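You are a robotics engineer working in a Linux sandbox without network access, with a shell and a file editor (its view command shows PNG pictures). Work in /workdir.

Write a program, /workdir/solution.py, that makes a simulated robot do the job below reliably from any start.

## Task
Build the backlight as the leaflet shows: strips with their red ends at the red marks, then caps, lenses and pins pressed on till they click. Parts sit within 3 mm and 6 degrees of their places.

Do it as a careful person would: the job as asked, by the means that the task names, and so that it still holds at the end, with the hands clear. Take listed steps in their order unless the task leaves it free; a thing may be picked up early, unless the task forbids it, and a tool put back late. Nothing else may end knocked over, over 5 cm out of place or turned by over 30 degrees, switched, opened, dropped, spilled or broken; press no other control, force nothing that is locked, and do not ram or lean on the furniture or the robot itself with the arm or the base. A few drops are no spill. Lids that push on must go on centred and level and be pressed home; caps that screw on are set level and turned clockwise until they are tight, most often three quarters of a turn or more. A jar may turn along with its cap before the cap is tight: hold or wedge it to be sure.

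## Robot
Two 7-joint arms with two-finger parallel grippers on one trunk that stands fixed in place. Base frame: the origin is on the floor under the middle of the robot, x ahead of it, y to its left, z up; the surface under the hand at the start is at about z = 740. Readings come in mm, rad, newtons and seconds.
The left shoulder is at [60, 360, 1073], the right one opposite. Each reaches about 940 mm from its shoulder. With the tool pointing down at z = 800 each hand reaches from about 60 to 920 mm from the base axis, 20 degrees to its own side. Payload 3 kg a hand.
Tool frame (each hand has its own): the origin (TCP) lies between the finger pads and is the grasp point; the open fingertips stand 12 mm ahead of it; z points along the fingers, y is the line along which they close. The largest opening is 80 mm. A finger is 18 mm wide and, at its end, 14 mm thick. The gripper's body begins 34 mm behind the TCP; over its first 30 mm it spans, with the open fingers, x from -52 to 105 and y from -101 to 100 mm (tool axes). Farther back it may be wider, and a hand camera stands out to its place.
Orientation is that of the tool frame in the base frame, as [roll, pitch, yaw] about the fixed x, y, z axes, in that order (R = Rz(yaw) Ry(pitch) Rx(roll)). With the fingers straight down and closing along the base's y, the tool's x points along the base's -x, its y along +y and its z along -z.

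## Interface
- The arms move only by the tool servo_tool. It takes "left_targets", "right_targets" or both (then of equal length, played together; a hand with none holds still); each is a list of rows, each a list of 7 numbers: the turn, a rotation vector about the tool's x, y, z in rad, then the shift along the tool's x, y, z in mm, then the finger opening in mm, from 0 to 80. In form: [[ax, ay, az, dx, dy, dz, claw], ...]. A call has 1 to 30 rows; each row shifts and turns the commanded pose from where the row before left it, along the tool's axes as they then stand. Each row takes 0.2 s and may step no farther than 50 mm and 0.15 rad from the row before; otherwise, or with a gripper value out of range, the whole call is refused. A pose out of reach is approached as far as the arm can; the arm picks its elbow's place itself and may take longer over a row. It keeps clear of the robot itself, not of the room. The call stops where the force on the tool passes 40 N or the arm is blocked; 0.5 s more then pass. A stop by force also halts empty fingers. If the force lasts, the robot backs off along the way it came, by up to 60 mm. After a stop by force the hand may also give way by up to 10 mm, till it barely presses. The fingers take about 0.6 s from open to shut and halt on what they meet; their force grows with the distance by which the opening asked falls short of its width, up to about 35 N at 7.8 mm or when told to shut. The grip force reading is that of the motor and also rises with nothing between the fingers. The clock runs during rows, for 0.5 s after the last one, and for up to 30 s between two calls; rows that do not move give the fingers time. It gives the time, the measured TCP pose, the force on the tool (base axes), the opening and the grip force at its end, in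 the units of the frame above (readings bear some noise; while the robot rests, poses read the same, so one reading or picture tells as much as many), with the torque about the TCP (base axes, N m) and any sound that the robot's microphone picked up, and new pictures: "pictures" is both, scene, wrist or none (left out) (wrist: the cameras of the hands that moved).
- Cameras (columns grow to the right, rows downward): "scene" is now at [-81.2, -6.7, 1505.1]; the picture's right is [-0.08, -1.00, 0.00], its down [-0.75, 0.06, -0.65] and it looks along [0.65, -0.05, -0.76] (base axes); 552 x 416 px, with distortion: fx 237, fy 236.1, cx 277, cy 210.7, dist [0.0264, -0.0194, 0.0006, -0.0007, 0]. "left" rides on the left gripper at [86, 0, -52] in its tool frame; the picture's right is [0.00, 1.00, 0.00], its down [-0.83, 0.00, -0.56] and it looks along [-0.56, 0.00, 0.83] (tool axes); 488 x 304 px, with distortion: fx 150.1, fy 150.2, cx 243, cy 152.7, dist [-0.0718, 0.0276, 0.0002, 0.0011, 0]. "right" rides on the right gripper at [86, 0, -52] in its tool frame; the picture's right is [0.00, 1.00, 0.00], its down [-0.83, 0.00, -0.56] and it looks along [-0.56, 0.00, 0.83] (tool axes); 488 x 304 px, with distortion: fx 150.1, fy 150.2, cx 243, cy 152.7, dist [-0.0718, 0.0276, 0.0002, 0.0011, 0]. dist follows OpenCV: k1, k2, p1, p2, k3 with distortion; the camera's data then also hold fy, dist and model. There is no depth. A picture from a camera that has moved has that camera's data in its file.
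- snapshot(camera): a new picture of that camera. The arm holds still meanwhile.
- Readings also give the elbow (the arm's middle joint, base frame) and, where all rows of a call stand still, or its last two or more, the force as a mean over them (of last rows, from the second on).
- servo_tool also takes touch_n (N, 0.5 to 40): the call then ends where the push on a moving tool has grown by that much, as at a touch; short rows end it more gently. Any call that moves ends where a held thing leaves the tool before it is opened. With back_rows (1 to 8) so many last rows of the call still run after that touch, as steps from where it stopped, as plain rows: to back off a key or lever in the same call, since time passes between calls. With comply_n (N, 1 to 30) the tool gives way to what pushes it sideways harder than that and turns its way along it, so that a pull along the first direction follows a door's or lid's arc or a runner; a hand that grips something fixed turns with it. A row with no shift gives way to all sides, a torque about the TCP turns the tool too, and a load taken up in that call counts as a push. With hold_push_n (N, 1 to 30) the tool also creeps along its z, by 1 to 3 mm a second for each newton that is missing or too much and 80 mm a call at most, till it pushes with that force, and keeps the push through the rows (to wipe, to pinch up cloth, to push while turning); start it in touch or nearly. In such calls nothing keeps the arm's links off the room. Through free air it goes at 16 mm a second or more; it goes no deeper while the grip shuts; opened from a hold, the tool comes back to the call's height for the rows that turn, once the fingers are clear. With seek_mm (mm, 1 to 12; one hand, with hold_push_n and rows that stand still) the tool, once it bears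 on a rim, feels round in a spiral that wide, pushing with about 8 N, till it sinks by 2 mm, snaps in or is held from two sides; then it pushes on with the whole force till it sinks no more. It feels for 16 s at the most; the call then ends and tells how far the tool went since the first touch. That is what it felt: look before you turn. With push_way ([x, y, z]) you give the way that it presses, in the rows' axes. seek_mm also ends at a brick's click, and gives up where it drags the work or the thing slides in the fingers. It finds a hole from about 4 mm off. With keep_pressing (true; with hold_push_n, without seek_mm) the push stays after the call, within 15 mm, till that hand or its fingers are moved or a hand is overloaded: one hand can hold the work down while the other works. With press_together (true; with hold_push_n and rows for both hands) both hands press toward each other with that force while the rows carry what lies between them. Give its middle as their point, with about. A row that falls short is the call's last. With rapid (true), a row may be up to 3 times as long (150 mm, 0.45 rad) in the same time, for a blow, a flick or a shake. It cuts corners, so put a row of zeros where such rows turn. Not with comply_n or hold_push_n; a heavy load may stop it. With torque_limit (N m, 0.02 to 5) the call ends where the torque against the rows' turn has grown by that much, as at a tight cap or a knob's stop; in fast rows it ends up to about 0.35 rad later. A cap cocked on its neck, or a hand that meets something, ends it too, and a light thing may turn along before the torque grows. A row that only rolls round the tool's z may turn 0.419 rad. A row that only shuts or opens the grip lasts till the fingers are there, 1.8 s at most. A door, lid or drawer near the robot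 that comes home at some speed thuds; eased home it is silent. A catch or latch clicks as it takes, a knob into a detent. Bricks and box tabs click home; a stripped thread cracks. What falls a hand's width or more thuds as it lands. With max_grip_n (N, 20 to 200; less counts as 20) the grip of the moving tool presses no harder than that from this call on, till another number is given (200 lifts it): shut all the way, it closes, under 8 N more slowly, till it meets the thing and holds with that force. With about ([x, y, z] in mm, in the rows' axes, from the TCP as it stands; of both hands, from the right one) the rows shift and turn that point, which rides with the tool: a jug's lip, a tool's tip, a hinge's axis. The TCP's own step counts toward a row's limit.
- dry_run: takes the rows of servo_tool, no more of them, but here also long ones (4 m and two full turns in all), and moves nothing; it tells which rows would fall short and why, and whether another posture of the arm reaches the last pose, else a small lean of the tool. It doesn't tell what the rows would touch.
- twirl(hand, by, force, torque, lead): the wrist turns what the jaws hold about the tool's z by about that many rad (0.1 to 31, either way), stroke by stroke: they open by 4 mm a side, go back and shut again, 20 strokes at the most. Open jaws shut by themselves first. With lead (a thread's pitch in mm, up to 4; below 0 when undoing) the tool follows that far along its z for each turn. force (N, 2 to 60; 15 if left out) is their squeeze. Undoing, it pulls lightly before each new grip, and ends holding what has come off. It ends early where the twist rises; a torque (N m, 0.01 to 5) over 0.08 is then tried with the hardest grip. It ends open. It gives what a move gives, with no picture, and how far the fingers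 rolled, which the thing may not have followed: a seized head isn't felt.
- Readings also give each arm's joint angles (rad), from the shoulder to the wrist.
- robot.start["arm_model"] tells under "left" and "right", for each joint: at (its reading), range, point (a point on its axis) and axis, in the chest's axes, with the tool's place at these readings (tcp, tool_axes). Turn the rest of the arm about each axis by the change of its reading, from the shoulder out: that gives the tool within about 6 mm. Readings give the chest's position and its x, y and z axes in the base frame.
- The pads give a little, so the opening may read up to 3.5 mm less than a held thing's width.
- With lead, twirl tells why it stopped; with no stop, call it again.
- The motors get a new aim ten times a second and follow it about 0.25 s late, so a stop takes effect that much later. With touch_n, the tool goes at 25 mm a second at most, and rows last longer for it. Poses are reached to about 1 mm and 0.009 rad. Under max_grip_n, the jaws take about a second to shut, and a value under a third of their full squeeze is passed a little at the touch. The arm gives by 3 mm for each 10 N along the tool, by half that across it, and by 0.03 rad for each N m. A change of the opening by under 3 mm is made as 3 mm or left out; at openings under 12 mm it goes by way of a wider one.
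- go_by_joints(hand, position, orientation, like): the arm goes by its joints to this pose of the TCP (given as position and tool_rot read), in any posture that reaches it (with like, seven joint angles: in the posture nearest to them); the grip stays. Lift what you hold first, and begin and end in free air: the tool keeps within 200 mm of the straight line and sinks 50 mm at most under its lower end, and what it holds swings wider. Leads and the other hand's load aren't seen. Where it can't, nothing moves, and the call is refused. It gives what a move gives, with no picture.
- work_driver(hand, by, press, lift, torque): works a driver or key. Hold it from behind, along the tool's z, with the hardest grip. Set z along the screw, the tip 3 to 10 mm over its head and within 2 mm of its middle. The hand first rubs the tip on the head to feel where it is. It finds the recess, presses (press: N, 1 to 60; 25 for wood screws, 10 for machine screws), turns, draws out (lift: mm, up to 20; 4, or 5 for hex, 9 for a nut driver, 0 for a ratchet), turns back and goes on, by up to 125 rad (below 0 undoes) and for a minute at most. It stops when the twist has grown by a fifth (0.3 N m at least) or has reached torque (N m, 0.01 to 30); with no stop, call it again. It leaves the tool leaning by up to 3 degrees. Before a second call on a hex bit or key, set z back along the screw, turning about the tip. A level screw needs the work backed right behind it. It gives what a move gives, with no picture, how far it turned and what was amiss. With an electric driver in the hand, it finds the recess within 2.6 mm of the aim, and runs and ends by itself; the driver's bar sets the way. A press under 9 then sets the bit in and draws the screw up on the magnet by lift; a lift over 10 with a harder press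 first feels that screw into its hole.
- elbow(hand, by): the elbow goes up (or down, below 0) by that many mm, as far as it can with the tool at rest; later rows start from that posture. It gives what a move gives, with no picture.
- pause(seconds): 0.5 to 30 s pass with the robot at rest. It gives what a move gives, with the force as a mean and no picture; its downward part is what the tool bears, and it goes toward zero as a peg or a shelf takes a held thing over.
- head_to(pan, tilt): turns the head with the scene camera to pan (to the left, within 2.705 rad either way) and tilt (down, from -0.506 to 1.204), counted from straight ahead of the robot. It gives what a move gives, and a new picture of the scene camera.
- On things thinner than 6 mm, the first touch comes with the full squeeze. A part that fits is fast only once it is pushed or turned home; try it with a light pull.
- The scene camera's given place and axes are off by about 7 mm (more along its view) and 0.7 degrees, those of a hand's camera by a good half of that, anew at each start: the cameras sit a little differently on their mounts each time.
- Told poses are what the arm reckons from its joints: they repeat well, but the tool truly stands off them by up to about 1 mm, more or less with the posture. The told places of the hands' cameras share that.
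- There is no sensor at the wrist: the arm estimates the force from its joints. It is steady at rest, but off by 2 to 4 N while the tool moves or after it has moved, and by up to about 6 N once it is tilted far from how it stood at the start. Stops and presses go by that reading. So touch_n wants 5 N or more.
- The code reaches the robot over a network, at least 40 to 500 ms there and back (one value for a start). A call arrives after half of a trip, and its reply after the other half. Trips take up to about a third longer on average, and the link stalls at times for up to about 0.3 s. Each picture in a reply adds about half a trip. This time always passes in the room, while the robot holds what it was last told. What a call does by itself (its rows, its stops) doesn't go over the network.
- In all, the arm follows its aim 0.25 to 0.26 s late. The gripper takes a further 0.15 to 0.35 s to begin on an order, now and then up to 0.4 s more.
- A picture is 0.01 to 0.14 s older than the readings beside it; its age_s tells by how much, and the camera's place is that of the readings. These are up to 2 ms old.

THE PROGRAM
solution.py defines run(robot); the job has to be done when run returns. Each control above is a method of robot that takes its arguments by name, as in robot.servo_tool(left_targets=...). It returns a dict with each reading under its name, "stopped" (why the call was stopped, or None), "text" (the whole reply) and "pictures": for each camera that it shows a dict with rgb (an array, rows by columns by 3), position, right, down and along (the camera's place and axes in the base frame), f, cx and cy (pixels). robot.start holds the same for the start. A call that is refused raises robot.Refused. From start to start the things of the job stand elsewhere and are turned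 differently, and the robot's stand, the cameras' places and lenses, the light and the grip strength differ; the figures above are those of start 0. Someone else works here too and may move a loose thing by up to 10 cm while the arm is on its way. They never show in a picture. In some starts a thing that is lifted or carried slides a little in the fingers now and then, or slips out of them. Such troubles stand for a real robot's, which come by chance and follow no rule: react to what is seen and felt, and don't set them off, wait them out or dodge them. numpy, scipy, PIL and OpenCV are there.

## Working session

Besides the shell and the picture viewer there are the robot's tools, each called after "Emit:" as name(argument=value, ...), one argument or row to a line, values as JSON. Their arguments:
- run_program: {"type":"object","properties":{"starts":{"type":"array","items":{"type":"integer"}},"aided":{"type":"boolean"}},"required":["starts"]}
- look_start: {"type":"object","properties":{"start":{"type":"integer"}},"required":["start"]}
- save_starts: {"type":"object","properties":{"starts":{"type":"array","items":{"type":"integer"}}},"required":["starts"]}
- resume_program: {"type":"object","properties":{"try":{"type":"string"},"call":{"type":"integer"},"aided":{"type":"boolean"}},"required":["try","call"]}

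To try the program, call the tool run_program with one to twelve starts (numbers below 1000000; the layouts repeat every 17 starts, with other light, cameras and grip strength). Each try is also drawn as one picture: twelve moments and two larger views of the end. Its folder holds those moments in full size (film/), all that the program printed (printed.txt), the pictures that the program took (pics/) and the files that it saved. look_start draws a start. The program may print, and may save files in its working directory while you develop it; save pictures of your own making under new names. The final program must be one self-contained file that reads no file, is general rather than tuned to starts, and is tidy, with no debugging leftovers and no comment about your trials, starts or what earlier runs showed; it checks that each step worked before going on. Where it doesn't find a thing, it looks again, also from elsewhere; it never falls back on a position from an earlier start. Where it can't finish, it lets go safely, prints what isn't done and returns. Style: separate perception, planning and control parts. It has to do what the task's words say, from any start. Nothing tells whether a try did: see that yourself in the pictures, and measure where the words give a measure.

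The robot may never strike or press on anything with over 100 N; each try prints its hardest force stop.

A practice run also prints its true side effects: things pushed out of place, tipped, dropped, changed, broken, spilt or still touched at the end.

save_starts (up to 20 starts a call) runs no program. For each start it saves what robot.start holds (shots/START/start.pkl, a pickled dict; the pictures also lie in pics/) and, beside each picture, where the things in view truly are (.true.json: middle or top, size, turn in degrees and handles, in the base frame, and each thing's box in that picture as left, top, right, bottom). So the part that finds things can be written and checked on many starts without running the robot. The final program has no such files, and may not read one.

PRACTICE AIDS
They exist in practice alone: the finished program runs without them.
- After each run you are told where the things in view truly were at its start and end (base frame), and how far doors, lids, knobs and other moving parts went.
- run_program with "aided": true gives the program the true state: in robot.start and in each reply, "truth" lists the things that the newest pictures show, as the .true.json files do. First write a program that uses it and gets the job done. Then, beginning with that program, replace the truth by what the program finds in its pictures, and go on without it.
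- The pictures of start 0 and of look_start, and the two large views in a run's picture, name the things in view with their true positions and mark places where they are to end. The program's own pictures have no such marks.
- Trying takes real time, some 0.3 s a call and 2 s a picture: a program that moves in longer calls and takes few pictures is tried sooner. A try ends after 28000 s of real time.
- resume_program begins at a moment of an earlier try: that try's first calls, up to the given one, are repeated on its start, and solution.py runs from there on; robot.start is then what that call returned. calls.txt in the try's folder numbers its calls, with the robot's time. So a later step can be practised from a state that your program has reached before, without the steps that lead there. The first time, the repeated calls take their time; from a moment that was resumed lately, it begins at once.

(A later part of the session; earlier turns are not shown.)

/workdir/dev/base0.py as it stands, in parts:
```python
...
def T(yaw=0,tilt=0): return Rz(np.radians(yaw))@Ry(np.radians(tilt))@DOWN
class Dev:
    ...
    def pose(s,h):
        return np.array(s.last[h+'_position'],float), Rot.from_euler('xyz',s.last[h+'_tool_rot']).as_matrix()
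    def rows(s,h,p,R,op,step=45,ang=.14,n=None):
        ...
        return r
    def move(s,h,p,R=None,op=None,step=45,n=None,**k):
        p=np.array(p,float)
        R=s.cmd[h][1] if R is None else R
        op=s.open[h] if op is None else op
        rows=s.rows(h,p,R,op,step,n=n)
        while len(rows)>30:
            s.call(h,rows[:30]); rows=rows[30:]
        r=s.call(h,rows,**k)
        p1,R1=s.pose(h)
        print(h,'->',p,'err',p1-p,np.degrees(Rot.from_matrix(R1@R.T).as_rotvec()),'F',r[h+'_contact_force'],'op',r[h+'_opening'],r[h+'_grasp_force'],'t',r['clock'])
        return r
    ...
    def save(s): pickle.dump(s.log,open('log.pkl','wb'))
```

View /workdir/v/a.png

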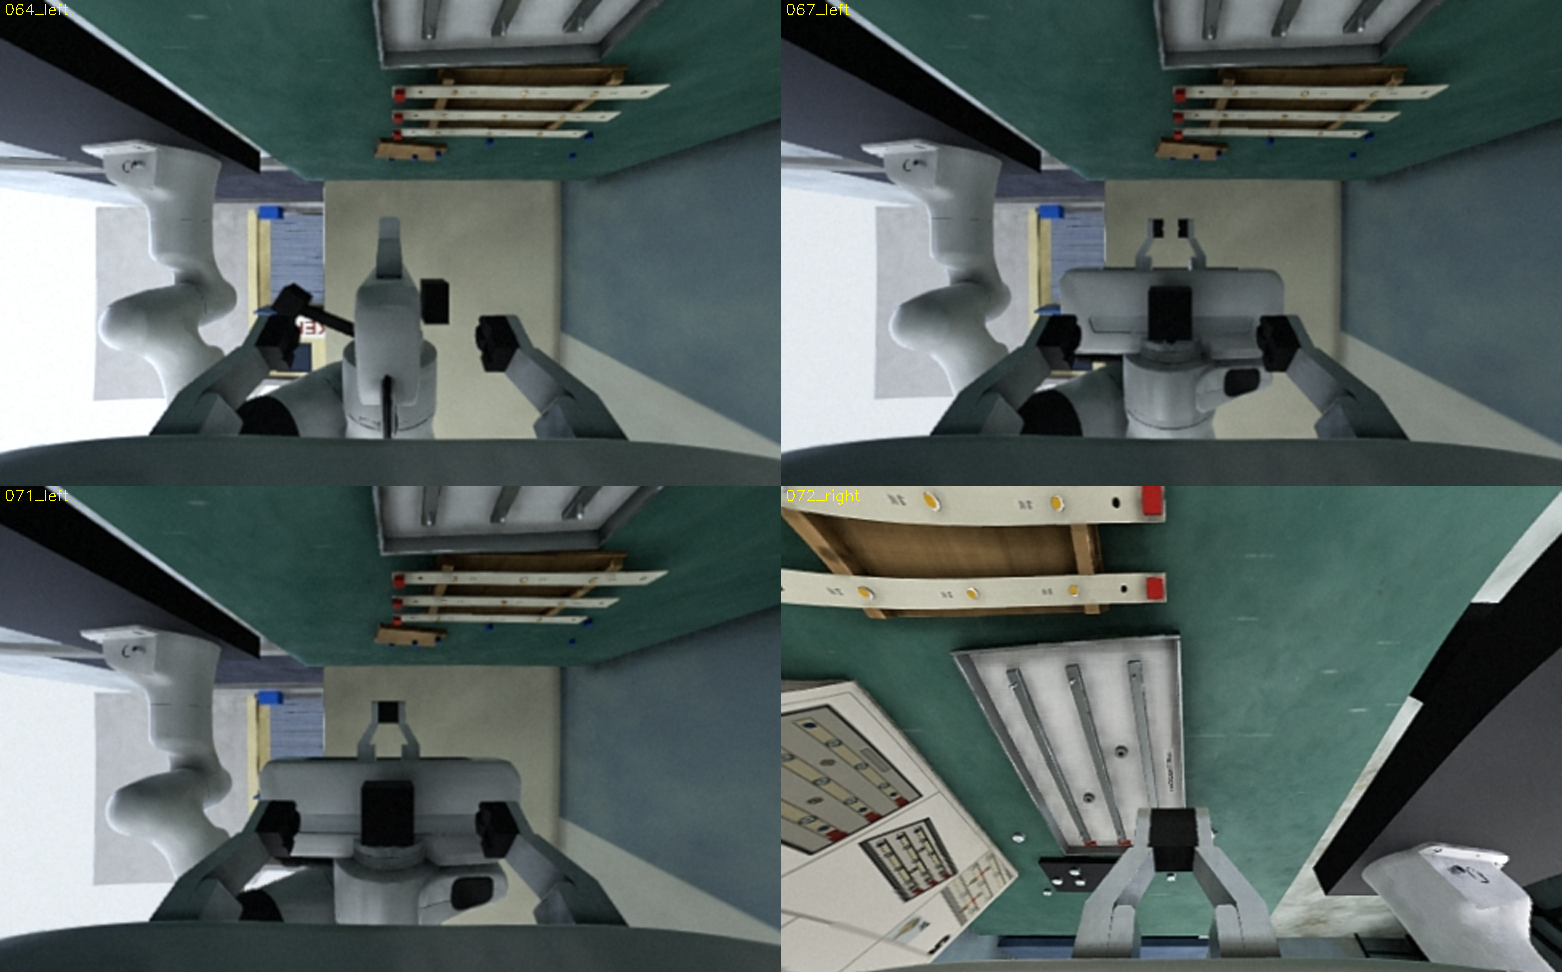

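View /workdir/v/b.png

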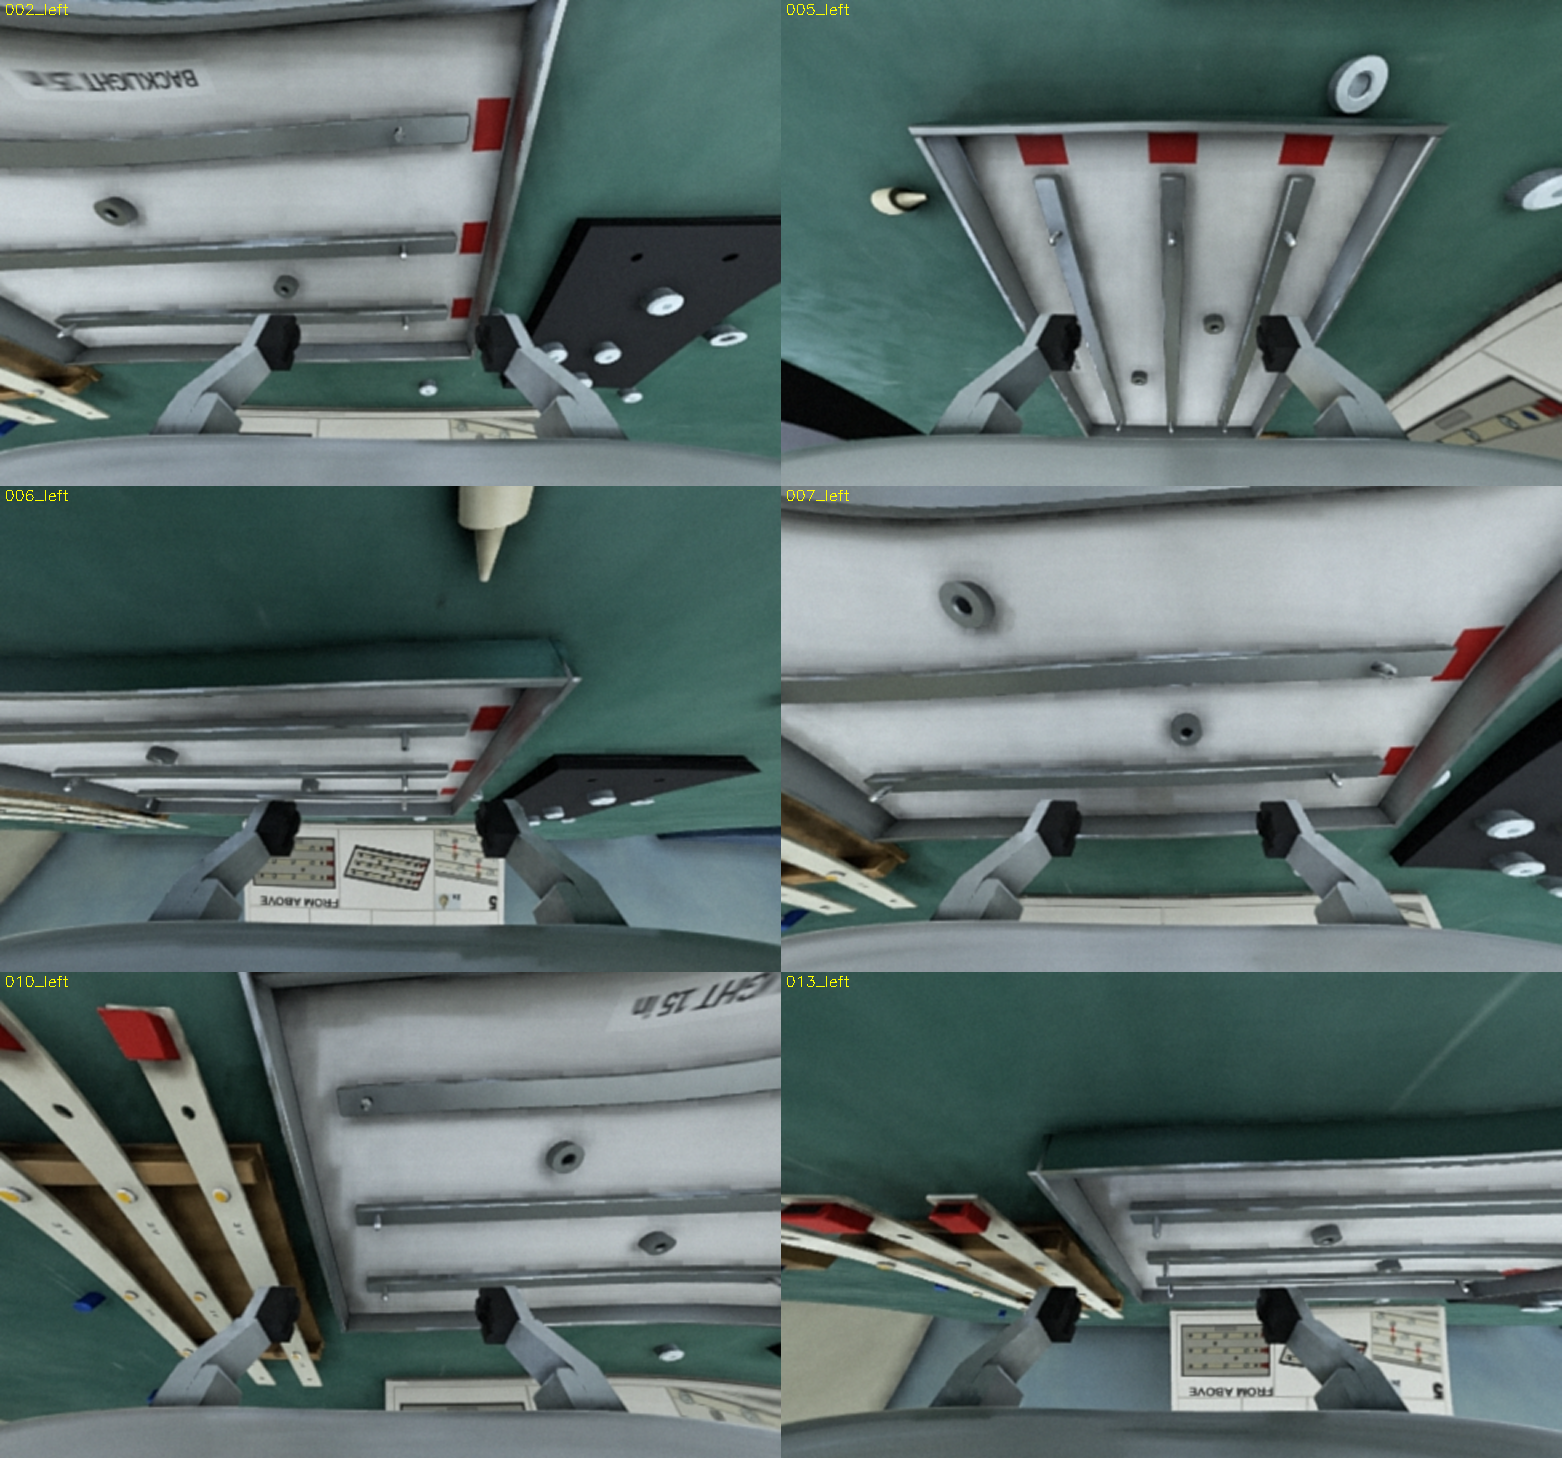

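View /workdir/v/c.png

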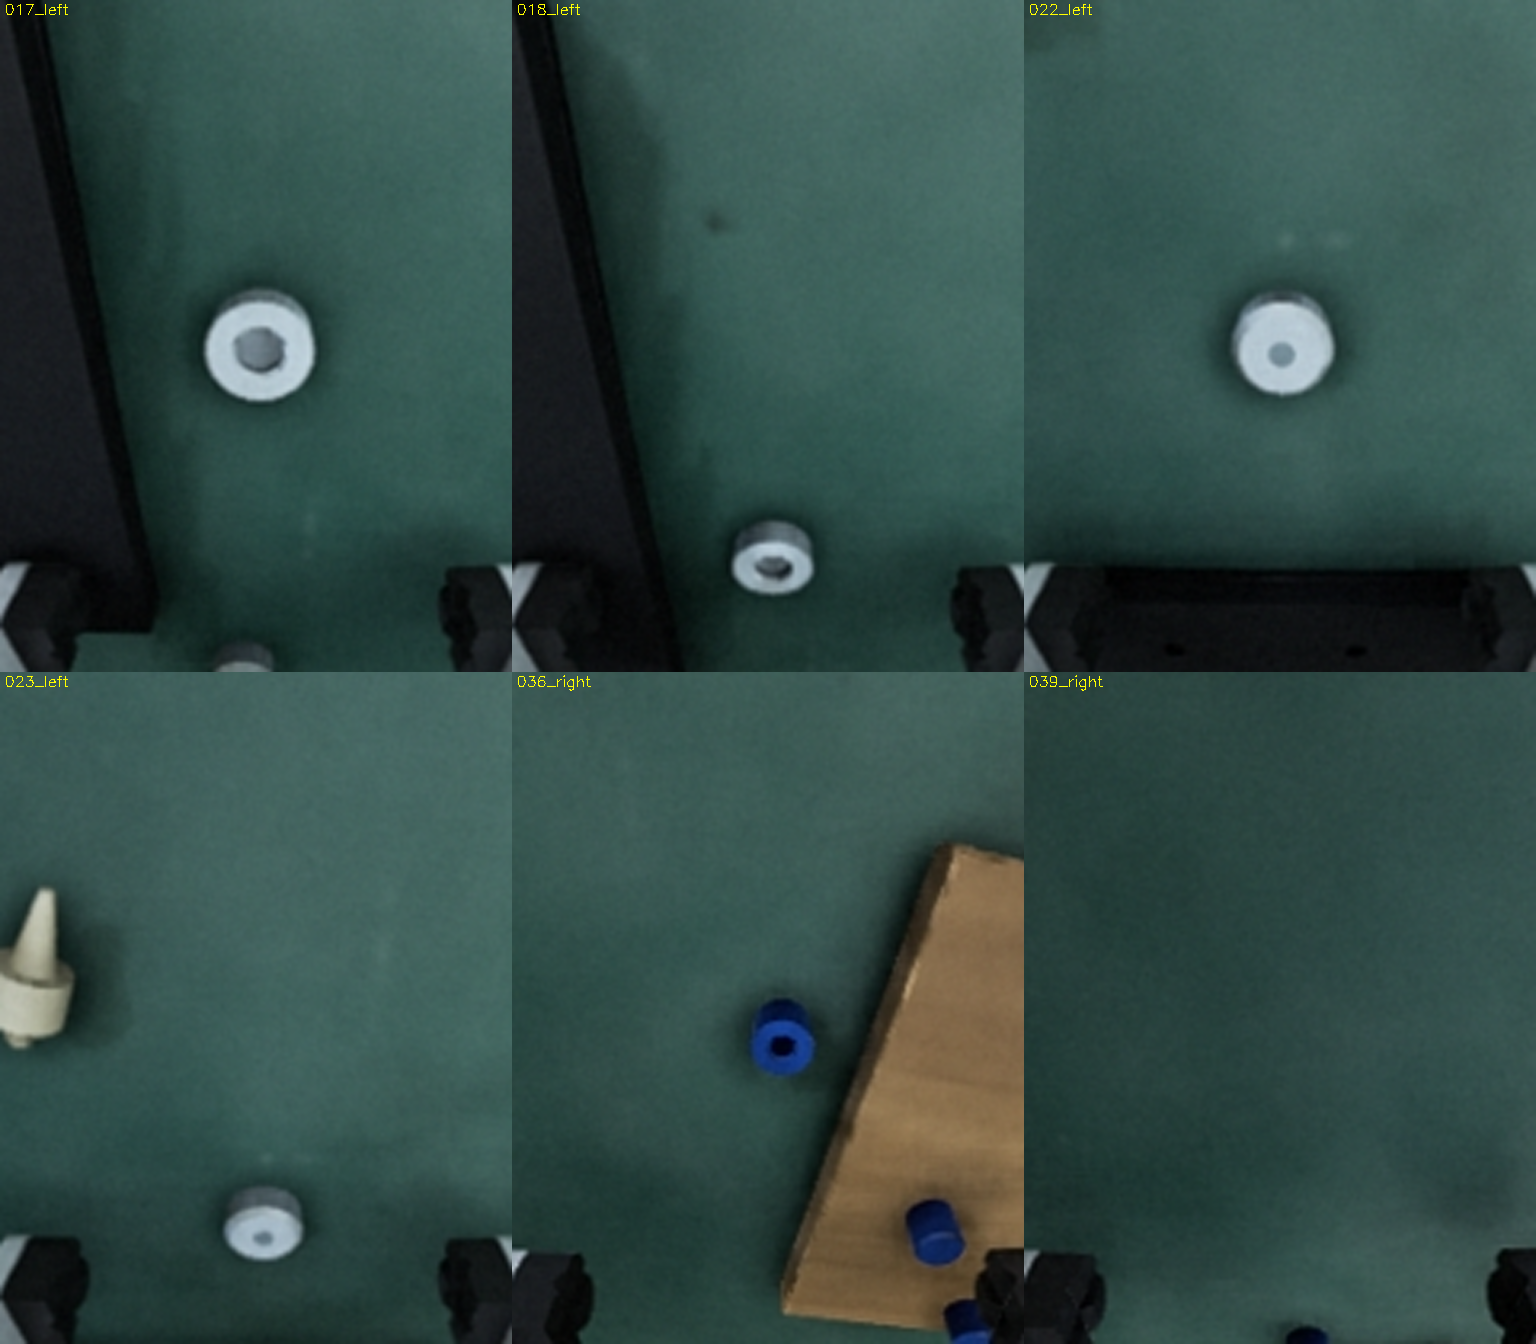

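```bash
mkdir -p /workdir/src; cd /workdir; cat > dev/vis0.py <<'EOF'
import numpy as np, cv2, pickle, json, glob
from scipy.spatial.transform import Rotation as Rot
from scipy.optimize import least_squares
from scipy.ndimage import map_coordinates, gaussian_filter1d
np.set_printoptions(precision=2, suppress=True, linewidth=170)
def Rz(a): c,s=np.cos(a),np.sin(a); return np.array([[c,-s,0],[s,c,0],[0,0,1.]])
def rv(v): return cv2.Rodrigues(np.asarray(v,float))[0]
CH={'gray':(1/3,1/3,1/3),'red':(1,-.5,-.5),'blue':(-.5,-.5,1),'yellow':(.5,.5,-1),'R':(1,0,0)}
class View:
    def __init__(s,pic,mount=None):
        s.rgb=np.asarray(pic['rgb'],np.float32); s.R0=np.array([pic['right'],pic['down'],pic['along']],float).T
        u,_,vt=np.linalg.svd(s.R0); s.R0=u@vt
        s.t0=np.array(pic['position'],float); s.f=np.array([pic['f'],pic.get('fy',pic['f'])]); s.c=np.array([pic['cx'],pic['cy']]); s.d=np.array(pic['dist'])
        s.set(np.zeros(6) if mount is None else mount); s.ch={}
    def set(s,m,e=0): s.R=s.R0@rv(m[:3]*1e-2); s.t=s.t0+s.R0@m[3:6]+e
    def chan(s,n):
        if n not in s.ch: s.ch[n]=s.rgb@np.array(CH[n],np.float32)
        return s.ch[n]
    def dis(s,q):
        k1,k2,p1,p2,k3=s.d; x,y=q[...,0],q[...,1]; r=x*x+y*y; g=1+r*(k1+r*(k2+r*k3))
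        return np.stack([x*g+2*p1*x*y+p2*(r+2*x*x),y*g+p1*(r+2*y*y)+2*p2*x*y],-1)
    def project(s,P):
        c=(np.asarray(P,float)-s.t)@s.R; return s.dis(c[...,:2]/np.maximum(c[...,2:],1e-3))*s.f+s.c
    def rays(s,uv):
        d=(np.asarray(uv,float)-s.c)/s.f; q=d.copy()
        for _ in range(30): q=q+.6*(d-s.dis(q))
        return np.concatenate([q,np.ones_like(q[...,:1])],-1)@s.R.T
    def plane(s,uv,z):
        r=s.rays(uv); return s.t+r*((z-s.t[2])/r[...,2:])
    def ortho(s,org,ax,ay,w,h,res):
        X,Y=np.meshgrid(np.arange(w[0],w[1],res),np.arange(h[0],h[1],res))
        uv=s.project(np.array(org)+X[...,None]*np.array(ax)+Y[...,None]*np.array(ay)).astype(np.float32)
        return cv2.remap(s.rgb,uv[...,0],uv[...,1],cv2.INTER_CUBIC)
def load(path,mount=None):
    p=json.load(open(path[:-4]+'.json')); p['rgb']=cv2.imread(path)[...,::-1]; v=View(p,mount); v.name=path.split('/')[-1][:-4]; return v
def edges(v,P,O,Tn,ch,sign,reach,minstep):
    uv=v.project(P); t=v.project(P+.2*Tn)-uv; n=np.stack([t[:,1],-t[:,0]],1); n/=np.linalg.norm(n,axis=1,keepdims=True)+1e-9
    n*=np.sign(((v.project(P+.2*O)-uv)*n).sum(1))[:,None]
    s=np.arange(-reach-2,reach+2.01,.25); q=uv[:,None]+s[None,:,None]*n[:,None]
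    H,W=v.rgb.shape[:2]; ok=(q[...,0].min(1)>1)&(q[...,0].max(1)<W-2)&(q[...,1].min(1)>1)&(q[...,1].max(1)<H-2)&(((P-v.t)@v.R[:,2])>10)
    pr=map_coordinates(v.chan(ch),[q[...,1],q[...,0]],order=1,mode='nearest')
    g=-sign*gaussian_filter1d(pr,2.5,axis=1,order=1)*4
    i=g[:,8:-8].argmax(1)+8; a=np.arange(len(P)); l,m,r=g[a,i-1],g[a,i],g[a,i+1]
    ok&=(m>minstep)&(m>=l)&(m>=r)
    off=s[i]+.25*.5*(l-r)/np.minimum(l-2*m+r,-1e-6)
    return ok,uv+off[:,None]*n,n
def circle(c,r,n=24):
    a=np.arange(n)*2*np.pi/n; O=np.stack([np.cos(a),np.sin(a),0*a],1); return np.array(c)+r*O,O,np.stack([-O[:,1],O[:,0],0*a],1)
def seg(a,b,o,n):
    a,b=np.array(a,float),np.array(b,float); t=(b-a)/np.linalg.norm(b-a); return a+(b-a)*np.linspace(0,1,n)[:,None],np.tile(np.array(o,float),(n,1)),np.tile(t,(n,1))
def cat(l): return [np.concatenate(x) for x in zip(*l)]
EOF
cat > dev/m1.py <<'EOF'
import sys; sys.path.insert(0,'dev')
from vis0 import *
P='runs/005_start3/pics/'
V=[load(P+f'{n:03d}_left.png') for n in (1,2,3,5,7,9,10,11)]
for v in V:
    m=(v.chan('red')>50).astype(np.uint8); n,l,st,ce=cv2.connectedComponentsWithStats(m)
    print(v.name,[ (Rz(np.radians(87))@(v.plane(c,743)-[607,89,0]))[:2].round(1).tolist() for c,a in zip(ce[1:],st[1:,4]) if a>15])
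Q=Rz(np.radians(-87))
ims=[v.ortho([607,89,748],Q[:,0],-Q[:,1],(-190,190),(-115,115),.5) for v in V[:6]]
cv2.imwrite('v/a.png',np.vstack([np.hstack(ims[i:i+2]) for i in (0,2,4)])[...,::-1])
EOF
python3 dev/m1.py
```

```text
001_left [[281.3, -85.4], [227.5, -82.8], [-157.9, -57.8], [-157.9, 2.4], [-158.1, 62.3]]
002_left [[-157.5, -57.9], [-157.7, 1.6], [-157.5, 60.7]]
003_left [[-156.4, -58.9], [-156.6, 0.3], [-156.2, 59.5], [-207.4, 380.6], [270.9, -92.9], [327.7, -95.5]]
005_left [[-156.8, 59.0], [-156.5, -58.9], [-156.5, -0.4], [83.2, 372.0], [94.8, 375.2]]
007_left [[-156.6, 0.5], [-156.2, 60.4]]
009_left [[240.6, -7.7], [-159.5, 58.9]]
010_left [[224.1, -87.6], [271.8, -84.4], [339.8, -20.4], [282.6, -17.5], [225.2, -14.8]]
011_left [[233.5, -97.0], [291.3, -99.2], [350.7, -102.7]][ WARN:0@0.523] global loadsave.cpp:1063 imwrite_ Unsupported depth image for selected encoder is fallbacked to CV_8U.
```

View /workdir/v/a.png

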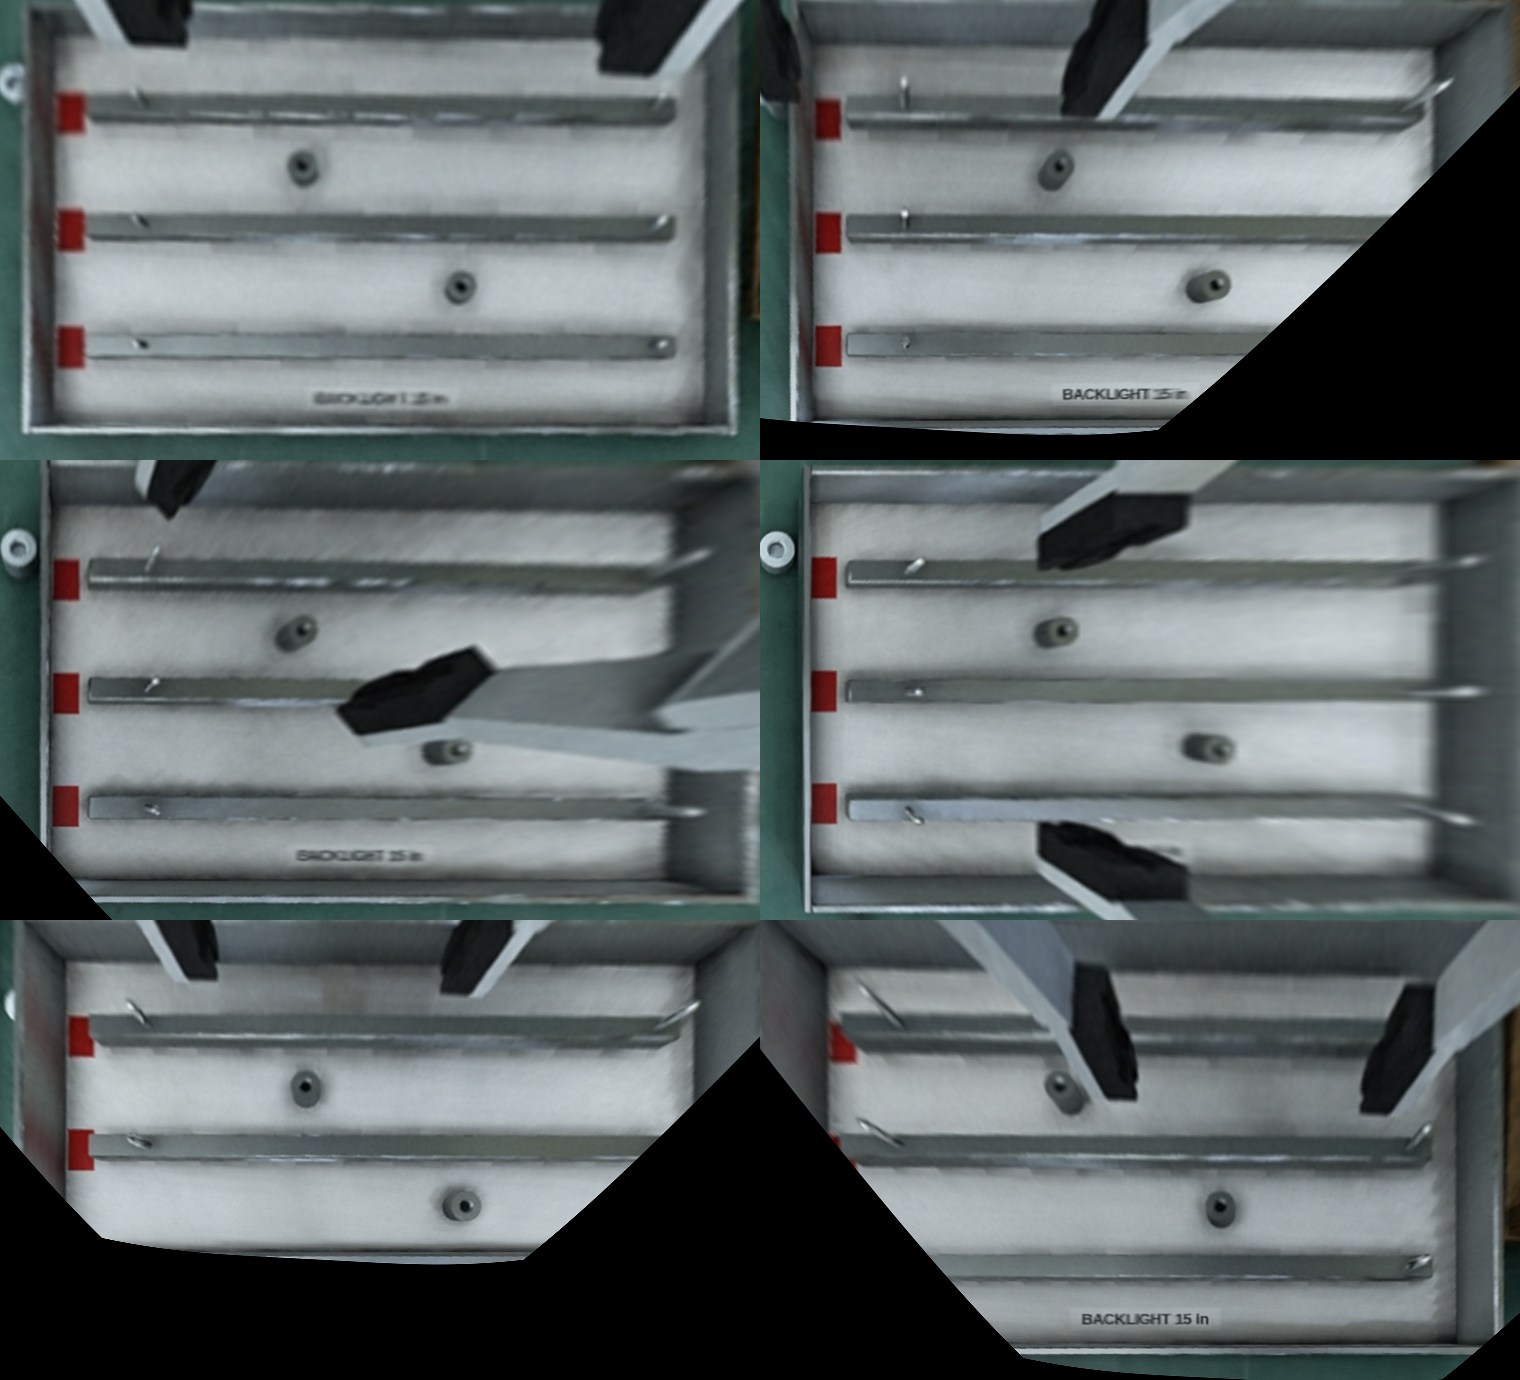

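```bash
cd /workdir; cat >> dev/vis0.py <<'EOF'
def ba(V,model,par,sig,reaches=(6,4,3,2,2,2),pose_sig=None,show=True,sc=.3):
    keys=list(par); m0=np.zeros(6); nv=len(V)
    x0=np.concatenate([m0,[par[k] for k in keys],np.zeros(3*nv)]); 
    S=np.concatenate([[1,1,1,5,5,5],[sig.get(k,3) for k in keys],np.full(3*nv,pose_sig or 1e-3)]); x=x0.copy()
    def setup(x):
        for i,v in enumerate(V): v.set(x[:6],x[6+len(keys)+3*i:][:3])
        return dict(zip(keys,x[6:]))
    for reach in reaches:
        p=setup(x); obs=[]
        for v in V:
            o=[]
            for (P,O,Tn),ch,sg,ms,b in model(p,v): o.append(edges(v,P,O,Tn,ch,sg,reach,ms))
            obs.append(o)
        def raw(x):
            p=setup(x)
            return [[((v.project(g[0][0][ok])-t[ok])*n[ok]).sum(1)+(p[g[4]] if g[4] else 0) for g,(ok,t,n) in zip(model(p,v),o)] for v,o in zip(V,obs)]
        def res(x):
            r=np.concatenate([np.concatenate(a) for a in raw(x)])/(sc*max(1,reach/2))
            return np.concatenate([np.sign(r)*np.sqrt(np.log1p(r*r)),(x-x0)/S])
        sol=least_squares(res,x,x_scale=S,max_nfev=12); x=sol.x
    sd=np.sqrt(np.diag(np.linalg.inv(sol.jac.T@sol.jac)))
    if show:
        print('mount',x[:6],sd[:6]); print({k:(round(float(a),2),round(float(b),2)) for k,a,b in zip(keys,x[6:],sd[6:])})
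        for i,(v,a) in enumerate(zip(V,raw(x))): print(v.name,x[6+len(keys)+3*i:][:3],[(len(r),round(float(np.median(abs(r))),2)) for r in a if len(r)])
    return x[:6],setup(x)
EOF
cat > dev/m2.py <<'EOF'
import sys; sys.path.insert(0,'dev')
from vis0 import *
def model(p,v):
    Q=Rz(np.radians(p['yaw'])); C=np.array([p['x'],p['y'],0]); cam=Q.T@(v.t-C)
    w=lambda g:(g[0]@Q.T+C,g[1]@Q.T,g[2]@Q.T)
    mk=[];rb=[]
    for k in (-1,0,1):
        y=k*p['pitch']; a,b,h,z=p['ma'],p['mb'],p['mh'],p['zf']
        mk+=[seg([b,y-h+2,z],[b,y+h-2,z],[1,0,0],6),seg([a,y-h+2,z],[a,y+h-2,z],[-1,0,0],6),seg([a+3,y+h,z],[b-2,y+h,z],[0,1,0],4),seg([a+3,y-h,z],[b-2,y-h,z],[0,-1,0],4)]
        s=1 if y>cam[1] else -1
        rb.append(seg([-135,y+s*p['rw'],p['zr']],[125,y+s*p['rw'],p['zr']],[0,s,0],14))
    ho=cat([circle([p['s1x'],p['s1y'],p['zs']],p['hr'],12),circle([p['s2x'],p['s2y'],p['zs']],p['hr'],12)])
    so=[]
    for c in ([p['s1x'],p['s1y'],p['zs']],[p['s2x'],p['s2y'],p['zs']]):
        P,O,Tn=circle(c,p['sr'],20); far=(O[:,:2]@(np.array(c[:2])-cam[:2]))>-8
        P=P.copy(); P[~far,2]=p['zf']; so.append((P,O,Tn))
    return [(w(cat(mk)),'red',1,6,'b1'),(w(cat(rb)),'gray',-1,6,'b2'),(w(ho),'gray',-1,6,'b2'),(w(cat(so)),'gray',-1,6,'b2')]
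par=dict(x=607,y=89,yaw=-87,pitch=60,ma=-163,mb=-150,mh=10,zf=743,rw=5.5,zr=748,s1x=-40,s1y=30,s2x=40,s2y=-30,zs=748,hr=2.5,sr=7,b1=0,b2=0)
sig=dict(s1x=.01,b1=.3,b2=.3,x=5,y=5)
P='runs/005_start3/pics/'
V=[load(P+f'{n:03d}_left.png') for n in (1,2,3,5,7,9,10,11)]
for ps in (None,.4): m,p=ba(V,model,par,sig,pose_sig=ps)
pickle.dump((m,p),open('dev/cal5L.pkl','wb'))
P='runs/004_start0/pics/'
V=[load(P+f'{n:03d}_right.png') for n in (0,17,18,20,21)]
par.update(x=563,y=-34,yaw=17); ba(V,model,par,sig,pose_sig=.3)
EOF
time python3 dev/m2.py
```

```text
mount [ 0.01 -1.02  0.43  2.43 -3.98  1.05] [0.05 0.03 0.02 0.06 0.36 0.46]
{'x': (606.62, 0.05), 'y': (89.51, 0.08), 'yaw': (-87.51, 0.01), 'pitch': (60.13, 0.05), 'ma': (-165.85, 0.1), 'mb': (-152.13, 0.1), 'mh': (10.99, 0.06), 'zf': (737.79, 0.56), 'rw': (6.43, 0.07), 'zr': (743.23, 0.53), 's1x': (-40.0, 0.01), 's1y': (30.08, 0.07), 's2x': (39.68, 0.08), 's2y': (-29.81, 0.08), 'zs': (743.86, 0.55), 'hr': (2.76, 0.07), 'sr': (7.65, 0.07), 'b1': (-0.27, 0.07), 'b2': (-0.06, 0.06)}
001_left [-0.  0.  0.] [(60, 0.14), (42, 0.13), (19, 0.43), (39, 0.55)]
002_left [ 0. -0.  0.] [(60, 0.18), (34, 0.2), (24, 0.18), (40, 0.15)]
003_left [ 0. -0.  0.] [(60, 0.16), (36, 0.55), (21, 0.79), (36, 0.42)]
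005_left [-0.  0. -0.] [(60, 0.12), (38, 0.45), (21, 0.25), (40, 0.11)]
007_left [-0.  0.  0.] [(36, 0.31), (27, 0.36), (15, 1.29), (29, 1.24)]
009_left [-0. -0. -0.] [(12, 1.28), (39, 0.6), (24, 0.42), (38, 0.65)]
010_left [0. 0. 0.] [(29, 0.2), (24, 0.46), (40, 0.19)]
011_left [ 0. -0.  0.] [(16, 0.68), (9, 0.48), (7, 0.64)]
mount [-0.12 -1.04  0.48  2.73 -1.88 -1.36] [0.06 0.09 0.12 0.31 0.82 1.18]
{'x': (606.98, 0.27), 'y': (89.33, 0.28), 'yaw': (-87.56, 0.08), 'pitch': (59.98, 0.1), 'ma': (-165.62, 0.2), 'mb': (-152.01, 0.19), 'mh': (10.91, 0.06), 'zf': (741.65, 1.4), 'rw': (6.49, 0.07), 'zr': (746.59, 1.4), 's1x': (-40.0, 0.01), 's1y': (30.02, 0.08), 's2x': (39.9, 0.13), 's2y': (-29.85, 0.08), 'zs': (747.48, 1.4), 'hr': (2.6, 0.06), 'sr': (7.6, 0.06), 'b1': (-0.21, 0.06), 'b2': (0.05, 0.05)}
001_left [-0.35  0.57 -0.56] [(60, 0.09), (42, 0.11), (20, 0.19), (40, 0.12)]
002_left [ 0.   -0.74  0.37] [(60, 0.14), (34, 0.18), (24, 0.28), (40, 0.21)]
003_left [ 0.19 -0.18  0.43] [(60, 0.19), (36, 0.42), (22, 0.5), (38, 0.32)]
005_left [0.02 0.1  0.19] [(60, 0.12), (38, 0.28), (21, 0.17), (40, 0.12)]
007_left [ 0.32  1.17 -0.6 ] [(33, 0.09), (27, 0.25), (24, 0.27), (39, 0.18)]
009_left [-0.24 -0.97 -0.37] [(15, 0.19), (39, 0.16), (24, 0.41), (39, 0.16)]
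010_left [ 0.1  -0.06 -0.04] [(29, 0.1), (24, 0.36), (40, 0.15)]
011_left [-0.03  0.1   0.65] [(16, 0.15), (8, 0.34), (6, 0.77)]
mount [ 0.44  2.1  -1.39  8.5   4.15  2.64] [0.14 0.1  0.1  1.49 1.29 1.45]
{'x': (563.47, 0.89), 'y': (-25.04, 1.53), 'yaw': (17.18, 0.03), 'pitch': (60.79, 0.17), 'ma': (-167.41, 0.24), 'mb': (-153.37, 0.23), 'mh': (11.28, 0.11), 'zf': (747.21, 1.64), 'rw': (8.65, 0.18), 'zr': (746.31, 1.65), 's1x': (-40.0, 0.01), 's1y': (30.94, 0.14), 's2x': (42.46, 0.23), 's2y': (-29.04, 0.19), 'zs': (744.92, 1.64), 'hr': (2.94, 0.09), 'sr': (6.64, 0.15), 'b1': (-0.4, 0.12), 'b2': (0.8, 0.08)}
000_right [ 0.24 -0.06  0.21] [(30, 0.11), (35, 0.49), (12, 1.23), (40, 0.21)]
017_right [-0.05  0.31  0.09] [(23, 1.09), (16, 0.64), (18, 1.3)]
018_right [ 0.29  0.52 -0.71] [(60, 0.17), (22, 0.62), (16, 0.37), (34, 0.69)]
020_right [-0.32 -0.54 -0.  ] [(16, 0.63), (16, 0.19), (6, 0.48)]
021_right [-0.16 -0.27  0.41] [(6, 0.2), (4, 0.37), (7, 0.35)]
real	0m24.476s
user	0m39.488s
sys	0m0.084s
```

```bash
cd /workdir; python3 - <<'EOF'
s=open('/workdir/dev/base0.py').read()
s=s.replace("def move(s,h,p,R=None,op=None,step=45,n=None,**k):","def move(s,h,p,R=None,op=None,step=45,n=None,still=0,**k):")
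s=s.replace("        rows=s.rows(h,p,R,op,step,n=n)\n","        rows=s.rows(h,p,R,op,step,n=n)+[[0,0,0,0,0,0,float(op)]]*still\n")
s=s.replace("        print(h,'->'","        if s.verbose: print(h,'->'").replace("s.n=0;","s.n=0; s.verbose=True;")
open('/workdir/dev/base0.py','w').write(s)
EOF
cat > dev/e3.py <<'EOF'
def run(robot):
    d=Dev(robot); d.verbose=False
    W=dict(pictures='wrist',still=4)
    def look(h,target,yaw,tilt,dist,**k):
        R=T(yaw,tilt); cam=np.array(target,float)-R@np.array([-.56,0,.83])*dist
        return d.move(h,cam-R@np.array([86,0,-52.]),R,**W,**k)
    C=np.array([607,89,0.]); Q=Rz(np.radians(-87.5))
    ch=lambda x,y,z: C+Q@np.array([x,y,z],float)
    p=ch(-100,0,810)+[10,0,0]
    d.move('left',p+[0,0,80],T(0,0))
    for dv in ([60,0,0],[-60,0,0],[0,60,0],[0,-60,0],[0,0,60]):
        d.move('left',p+dv,T(0,0),still=2)
        d.move('left',p,T(0,0),pictures='wrist')
        d.move('left',p,T(0,0),**W)
    for t,yaw,tilt,dist in [((-90,0),0,30,150),((-90,0),0,-20,150),((-90,0),-45,0,130),((-90,0),-90,0,130),((-90,0),-90,30,130),((-90,0),45,0,130),((-90,0),80,0,130),((-90,0),0,10,260),((0,0),0,10,200),((100,0),0,10,150),((100,0),-90,10,150),((30,0),-90,20,150)]:
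        look('left',ch(*t,750),yaw,tilt,dist)
    d.move('left',[520,350,950],T(0,0))
    for t,yaw,tilt,dist in [((560,-172),0,0,130),((680,-172),0,0,130),((780,-172),0,0,130),((780,-172),0,30,130),((760,-172),60,0,130),((560,-172),60,0,130),((673,-172),90,15,200),((673,-172),-40,15,200),((600,-172),0,30,130),((673,-172),0,10,260)]:
        look('right',[*t,760],yaw,tilt,dist)
    d.save()
EOF
cat dev/base0.py dev/e3.py > solution.py
```

```text
(no output)
```

Emit:
run_program(
  starts=[3],
)

```text
start 3: the program ran to its end; ended at 84 s after 39 calls; force stops 1, the hardest at 53 N; side effects: none; picture: runs/006_start3/film.png
truly, at the start (base frame, mm): backlight chassis middle [607.0, 89.0, 750.0], turned -87.0 degrees; diode strip middle [673.0, -122.0, 762.0], turned 0.0 degrees; diode strip middle [673.0, -172.0, 762.0], turned 0.0 degrees; diode strip middle [673.0, -222.0, 762.0], turned 0.0 degrees; retaining cap middle [612.0, -320.0, 757.0], turned 69.0 degrees; retaining cap middle [570.0, -339.0, 757.0], turned 123.0 degrees; retaining cap middle [702.0, -288.0, 745.0], turned 49.0 degrees; retaining cap middle [523.0, -375.0, 745.0], turned 45.0 degrees; diode lens middle [800.0, 455.0, 744.0], turned 155.0 degrees; diode lens middle [747.0, 370.0, 756.0], turned -90.0 degrees; diode lens middle [781.0, 237.0, 744.0], turned 87.0 degrees; diode lens middle [691.0, 461.0, 744.0], turned 90.0 degrees; diode lens middle [701.0, 370.0, 756.0], turned -90.0 degrees; diode lens middle [701.0, 328.0, 756.0], turned -90.0 degrees; diode lens middle [522.0, 376.0, 744.0], turned 33.0 degrees; diode lens middle [642.0, 376.0, 756.0], turned 31.0 degrees
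truly, at the end (base frame, mm): backlight chassis middle [607.0, 89.0, 750.0], turned -87.0 degrees; diode strip middle [611.0, -91.0, 751.0], turned 1.0 degrees; diode strip middle [638.0, -168.0, 762.0], turned 0.0 degrees; diode strip middle [638.0, -218.0, 762.0], turned 0.0 degrees; retaining cap middle [866.0, -263.0, 745.0], turned 63.0 degrees; retaining cap middle [612.0, -320.0, 757.0], turned 69.0 degrees; retaining cap middle [570.0, -339.0, 757.0], turned 123.0 degrees; retaining cap middle [702.0, -288.0, 745.0], turned 49.0 degrees; retaining cap middle [523.0, -375.0, 745.0], turned 45.0 degrees; diode lens middle [800.0, 455.0, 744.0], turned 155.0 degrees; diode lens middle [747.0, 370.0, 756.0], turned -90.0 degrees; diode lens middle [781.0, 237.0, 744.0], turned 87.0 degrees; diode lens middle [701.0, 328.0, 756.0], turned -90.0 degrees; support pin middle [460.0, 218.0, 746.0], turned 11.0 degrees; strip rest middle [635.0, -169.0, 749.0], turned -90.0 degrees; cap board middle [558.0, -328.0, 746.0], turned -102.0 degrees
STOP stopped in row 5 (right hand): the force on the tool passed its limit at 53 N (the readings are from after the stop); the commanded pose is now the measured one | ["right joints allow a turn about the tool's z of: [3.665, -4.014]", 'stops so far: 1, the hardest at 53 N', 'stopped in row 5 (right hand): the force on the tool passed its limit at 53 N (the readings are from after the stop); the commanded pose is now the measured one']
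```

```bash
cd /workdir; cat > dev/m3.py <<'EOF'
exec(open('dev/m2.py').read().split("P='runs/005")[0])
L=pickle.load(open(glob.glob('runs/006*/log.pkl')[0],'rb'))
V=[]
for i,r in enumerate(L):
    if 'left' in r['pictures']:
        v=View(r['pictures']['left']); v.name=f"{i} {r['pictures']['left']['age_s']} {r['left_position']}"; V.append(v)
par.update(yaw=-87.5,ma=-166,mb=-152,mh=11,rw=6.5,sr=7.5)
m,p=ba(V,model,par,sig,pose_sig=.5,reaches=(6,4,2,2))
EOF
time python3 dev/m3.py
```

```text
mount [-0.39 -1.07  0.28  2.37 -0.12 -3.68] [0.04 0.06 0.09 0.19 0.31 0.58]
{'x': (606.82, 0.18), 'y': (88.71, 0.18), 'yaw': (-87.48, 0.06), 'pitch': (59.92, 0.11), 'ma': (-165.89, 0.22), 'mb': (-151.97, 0.2), 'mh': (11.04, 0.04), 'zf': (744.56, 0.58), 'rw': (6.43, 0.05), 'zr': (749.7, 0.59), 's1x': (-40.0, 0.01), 's1y': (29.97, 0.06), 's2x': (39.8, 0.14), 's2y': (-29.81, 0.07), 'zs': (750.65, 0.58), 'hr': (2.66, 0.05), 'sr': (7.57, 0.05), 'b1': (-0.37, 0.03), 'b2': (0.02, 0.04)}
0 0.101 [612.0, 189.1, 809.8] [-0.03 -0.23  0.29] [(60, 0.08), (35, 0.16), (24, 0.24), (40, 0.06)]
1 0.104 [612.2, 188.9, 810.1] [-0.06  0.03  0.08] [(60, 0.09), (35, 0.19), (24, 0.26), (40, 0.09)]
2 0.106 [612.4, 188.7, 810.3] [-0.07  0.16 -0.51] [(60, 0.1), (35, 0.2), (24, 0.38), (40, 0.14)]
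3 0.099 [612.0, 188.7, 810.1] [0.28 0.09 0.09] [(60, 0.08), (35, 0.17), (24, 0.33), (40, 0.11)]
4 0.123 [612.3, 189.6, 809.9] [-0.24 -1.29  0.72] [(60, 0.09), (35, 0.16), (24, 0.32), (39, 0.13)]
5 0.103 [612.2, 189.3, 810.0] [-0.12 -0.02 -0.06] [(60, 0.11), (35, 0.15), (24, 0.24), (40, 0.13)]
6 0.128 [612.2, 188.3, 810.1] [0.26 1.21 0.11] [(60, 0.06), (36, 0.19), (24, 0.24), (40, 0.09)]
7 0.121 [612.1, 189.3, 810.0] [ 0.06 -0.16 -0.12] [(60, 0.09), (36, 0.16), (24, 0.25), (40, 0.13)]
8 0.122 [612.1, 189.2, 810.4] [-0.36  0.1  -1.25] [(60, 0.12), (35, 0.2), (24, 0.21), (40, 0.13)]
9 0.125 [611.9, 189.1, 810.2] [ 0.   -0.14 -0.06] [(60, 0.08), (35, 0.14), (24, 0.24), (40, 0.12)]
10 0.104 [640.7, 179.1, 812.0] [ 0.43 -0.06  0.24] [(46, 0.11), (34, 0.32), (24, 0.16), (40, 0.13)]
11 0.114 [579.6, 179.7, 818.7] [ 0.03 -0.08 -0.04] [(58, 0.14), (40, 0.23), (19, 0.38), (38, 0.15)]
12 0.124 [612.0, 170.0, 805.5] [-0.05 -0.11  0.08] [(58, 0.08), (35, 0.23), (23, 0.17), (34, 0.13)]
13 0.115 [602.5, 166.0, 805.7] [-0.15 -0.13  0.16] [(60, 0.09), (35, 0.23), (22, 0.19), (40, 0.14)]
14 0.127 [602.9, 140.1, 791.9] [ 0.09 -0.07  0.22] [(60, 0.08), (18, 0.28), (12, 0.24), (23, 0.14)]
15 0.099 [611.7, 188.5, 805.8] [-0.11  0.1  -0.06] [(59, 0.15), (27, 0.21), (12, 0.28), (20, 0.17)]
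16 0.1 [604.7, 192.2, 805.5] [ 0.05 -0.16  0.11] [(58, 0.19), (18, 0.24), (12, 0.31), (19, 0.15)]
17 0.099 [572.2, 179.6, 921.9] [0.09 0.47 0.4 ] [(60, 0.11), (42, 0.13), (13, 0.29), (38, 0.13)]
18 0.125 [600.3, 89.5, 866.3] [-0.05  0.16  0.09] [(60, 0.13), (42, 0.14), (24, 0.18), (40, 0.12)]
19 0.127 [625.4, -10.2, 820.1] [ 0.07  0.02 -0.24] [(14, 0.11), (32, 0.12), (24, 0.19), (39, 0.13)]
20 0.102 [611.3, -25.5, 820.7] [-0.17  0.15 -0.29] [(20, 0.13), (12, 0.33), (11, 0.77)]
21 0.104 [607.7, 32.8, 816.8] [ 0.05 -0.02 -0.11] [(27, 0.14), (24, 0.2), (36, 0.17)]
real	0m41.564s
user	0m46.414s
sys	0m0.148s
```

```bash
cd /workdir; cat > dev/m4.py <<'EOF'
import sys; sys.path.insert(0,'dev')
from vis0 import *
L=pickle.load(open(glob.glob('runs/006*/log.pkl')[0],'rb'))
m=np.array([-0.39,-1.07,0.28,2.37,-0.12,-3.68])
V=[View(r['pictures']['left'],m) for r in L if 'left' in r['pictures']]
Q=Rz(np.radians(-87.48)); C=np.array([606.82,88.71,0])
rows=[]
for sx,ids in ((-120,(1,11,12,13,15,16)),(138,(19,20,21,18,13,11))):
  for sy in (0,60):
    row=[]
    for i in ids:
        v=V[i]; c=C+Q@[sx,sy,750]; d=c-v.t; d[2]=0; d/=np.linalg.norm(d); ax=np.array([d[1],-d[0],0])
        im=v.ortho(c,ax,[0,0,-1],(-10,10),(-18,8),.08).clip(0,255).astype(np.uint8).copy()
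        for z in (0,5,10,15): cv2.line(im,(0,int((18-z)/.08)),(30,int((18-z)/.08)),(255,255,0),1)
        for x in (-2,0,2): cv2.line(im,(int((10+x)/.08),0),(int((10+x)/.08),30),(255,255,0),1)
        cv2.putText(im,f'{i} ax{(Q.T@ax)[:2].round(1)} el{np.degrees(np.arctan2(v.t[2]-755,np.linalg.norm((c-v.t)[:2]))):.0f}',(2,320),0,.45,(255,255,0))
        row.append(im)
    rows.append(np.hstack(row))
cv2.imwrite('v/a.png',np.vstack(rows)[...,::-1])
EOF
python3 dev/m4.py
cat > dev/m5.py <<'EOF'
import sys; sys.path.insert(0,'dev')
from vis0 import *
P='runs/005_start3/pics/'
L=pickle.load(open(glob.glob('runs/006*/log.pkl')[0],'rb'))
V=[View(r['pictures']['right']) for r in L if 'right' in r['pictures']][:3]
for v in V: v.name='6'
V+=[load(P+f'{n:03d}_right.png') for n in (27,28,30,31,32,34)]
for v in V[:3]:
    m=(v.chan('yellow')>85).astype(np.uint8); n,l,st,ce=cv2.connectedComponentsWithStats(m)
    print(v.name,[ ((v.plane(c,761)-[673,-172,0]))[:2].round(1).tolist() for c,a in zip(ce[1:],st[1:,4]) if 4<a<200])
ims=[v.ortho([673,-172,760],[1,0,0],[0,-1,0],(-160,160),(-20,20),.2).clip(0,255).astype(np.uint8).copy() for v in V[:3]]
for im in ims:
    for x in range(-150,151,10): cv2.line(im,(int((x+160)/.2),0),(int((x+160)/.2),25 if x%50==0 else 10),(255,255,0))
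cv2.imwrite('v/b.png',np.vstack(ims)[...,::-1])
EOF
python3 dev/m5.py
```

```text
6 [[-78.0, -52.0], [-78.6, 0.6]]
6 [[-84.7, 0.3], [-85.1, 52.8], [-84.3, -52.6], [-1.1, 53.1], [0.1, -52.0], [-0.5, 0.6]]
6 [[78.9, -52.3], [78.4, 0.5], [77.8, 53.2]]
```

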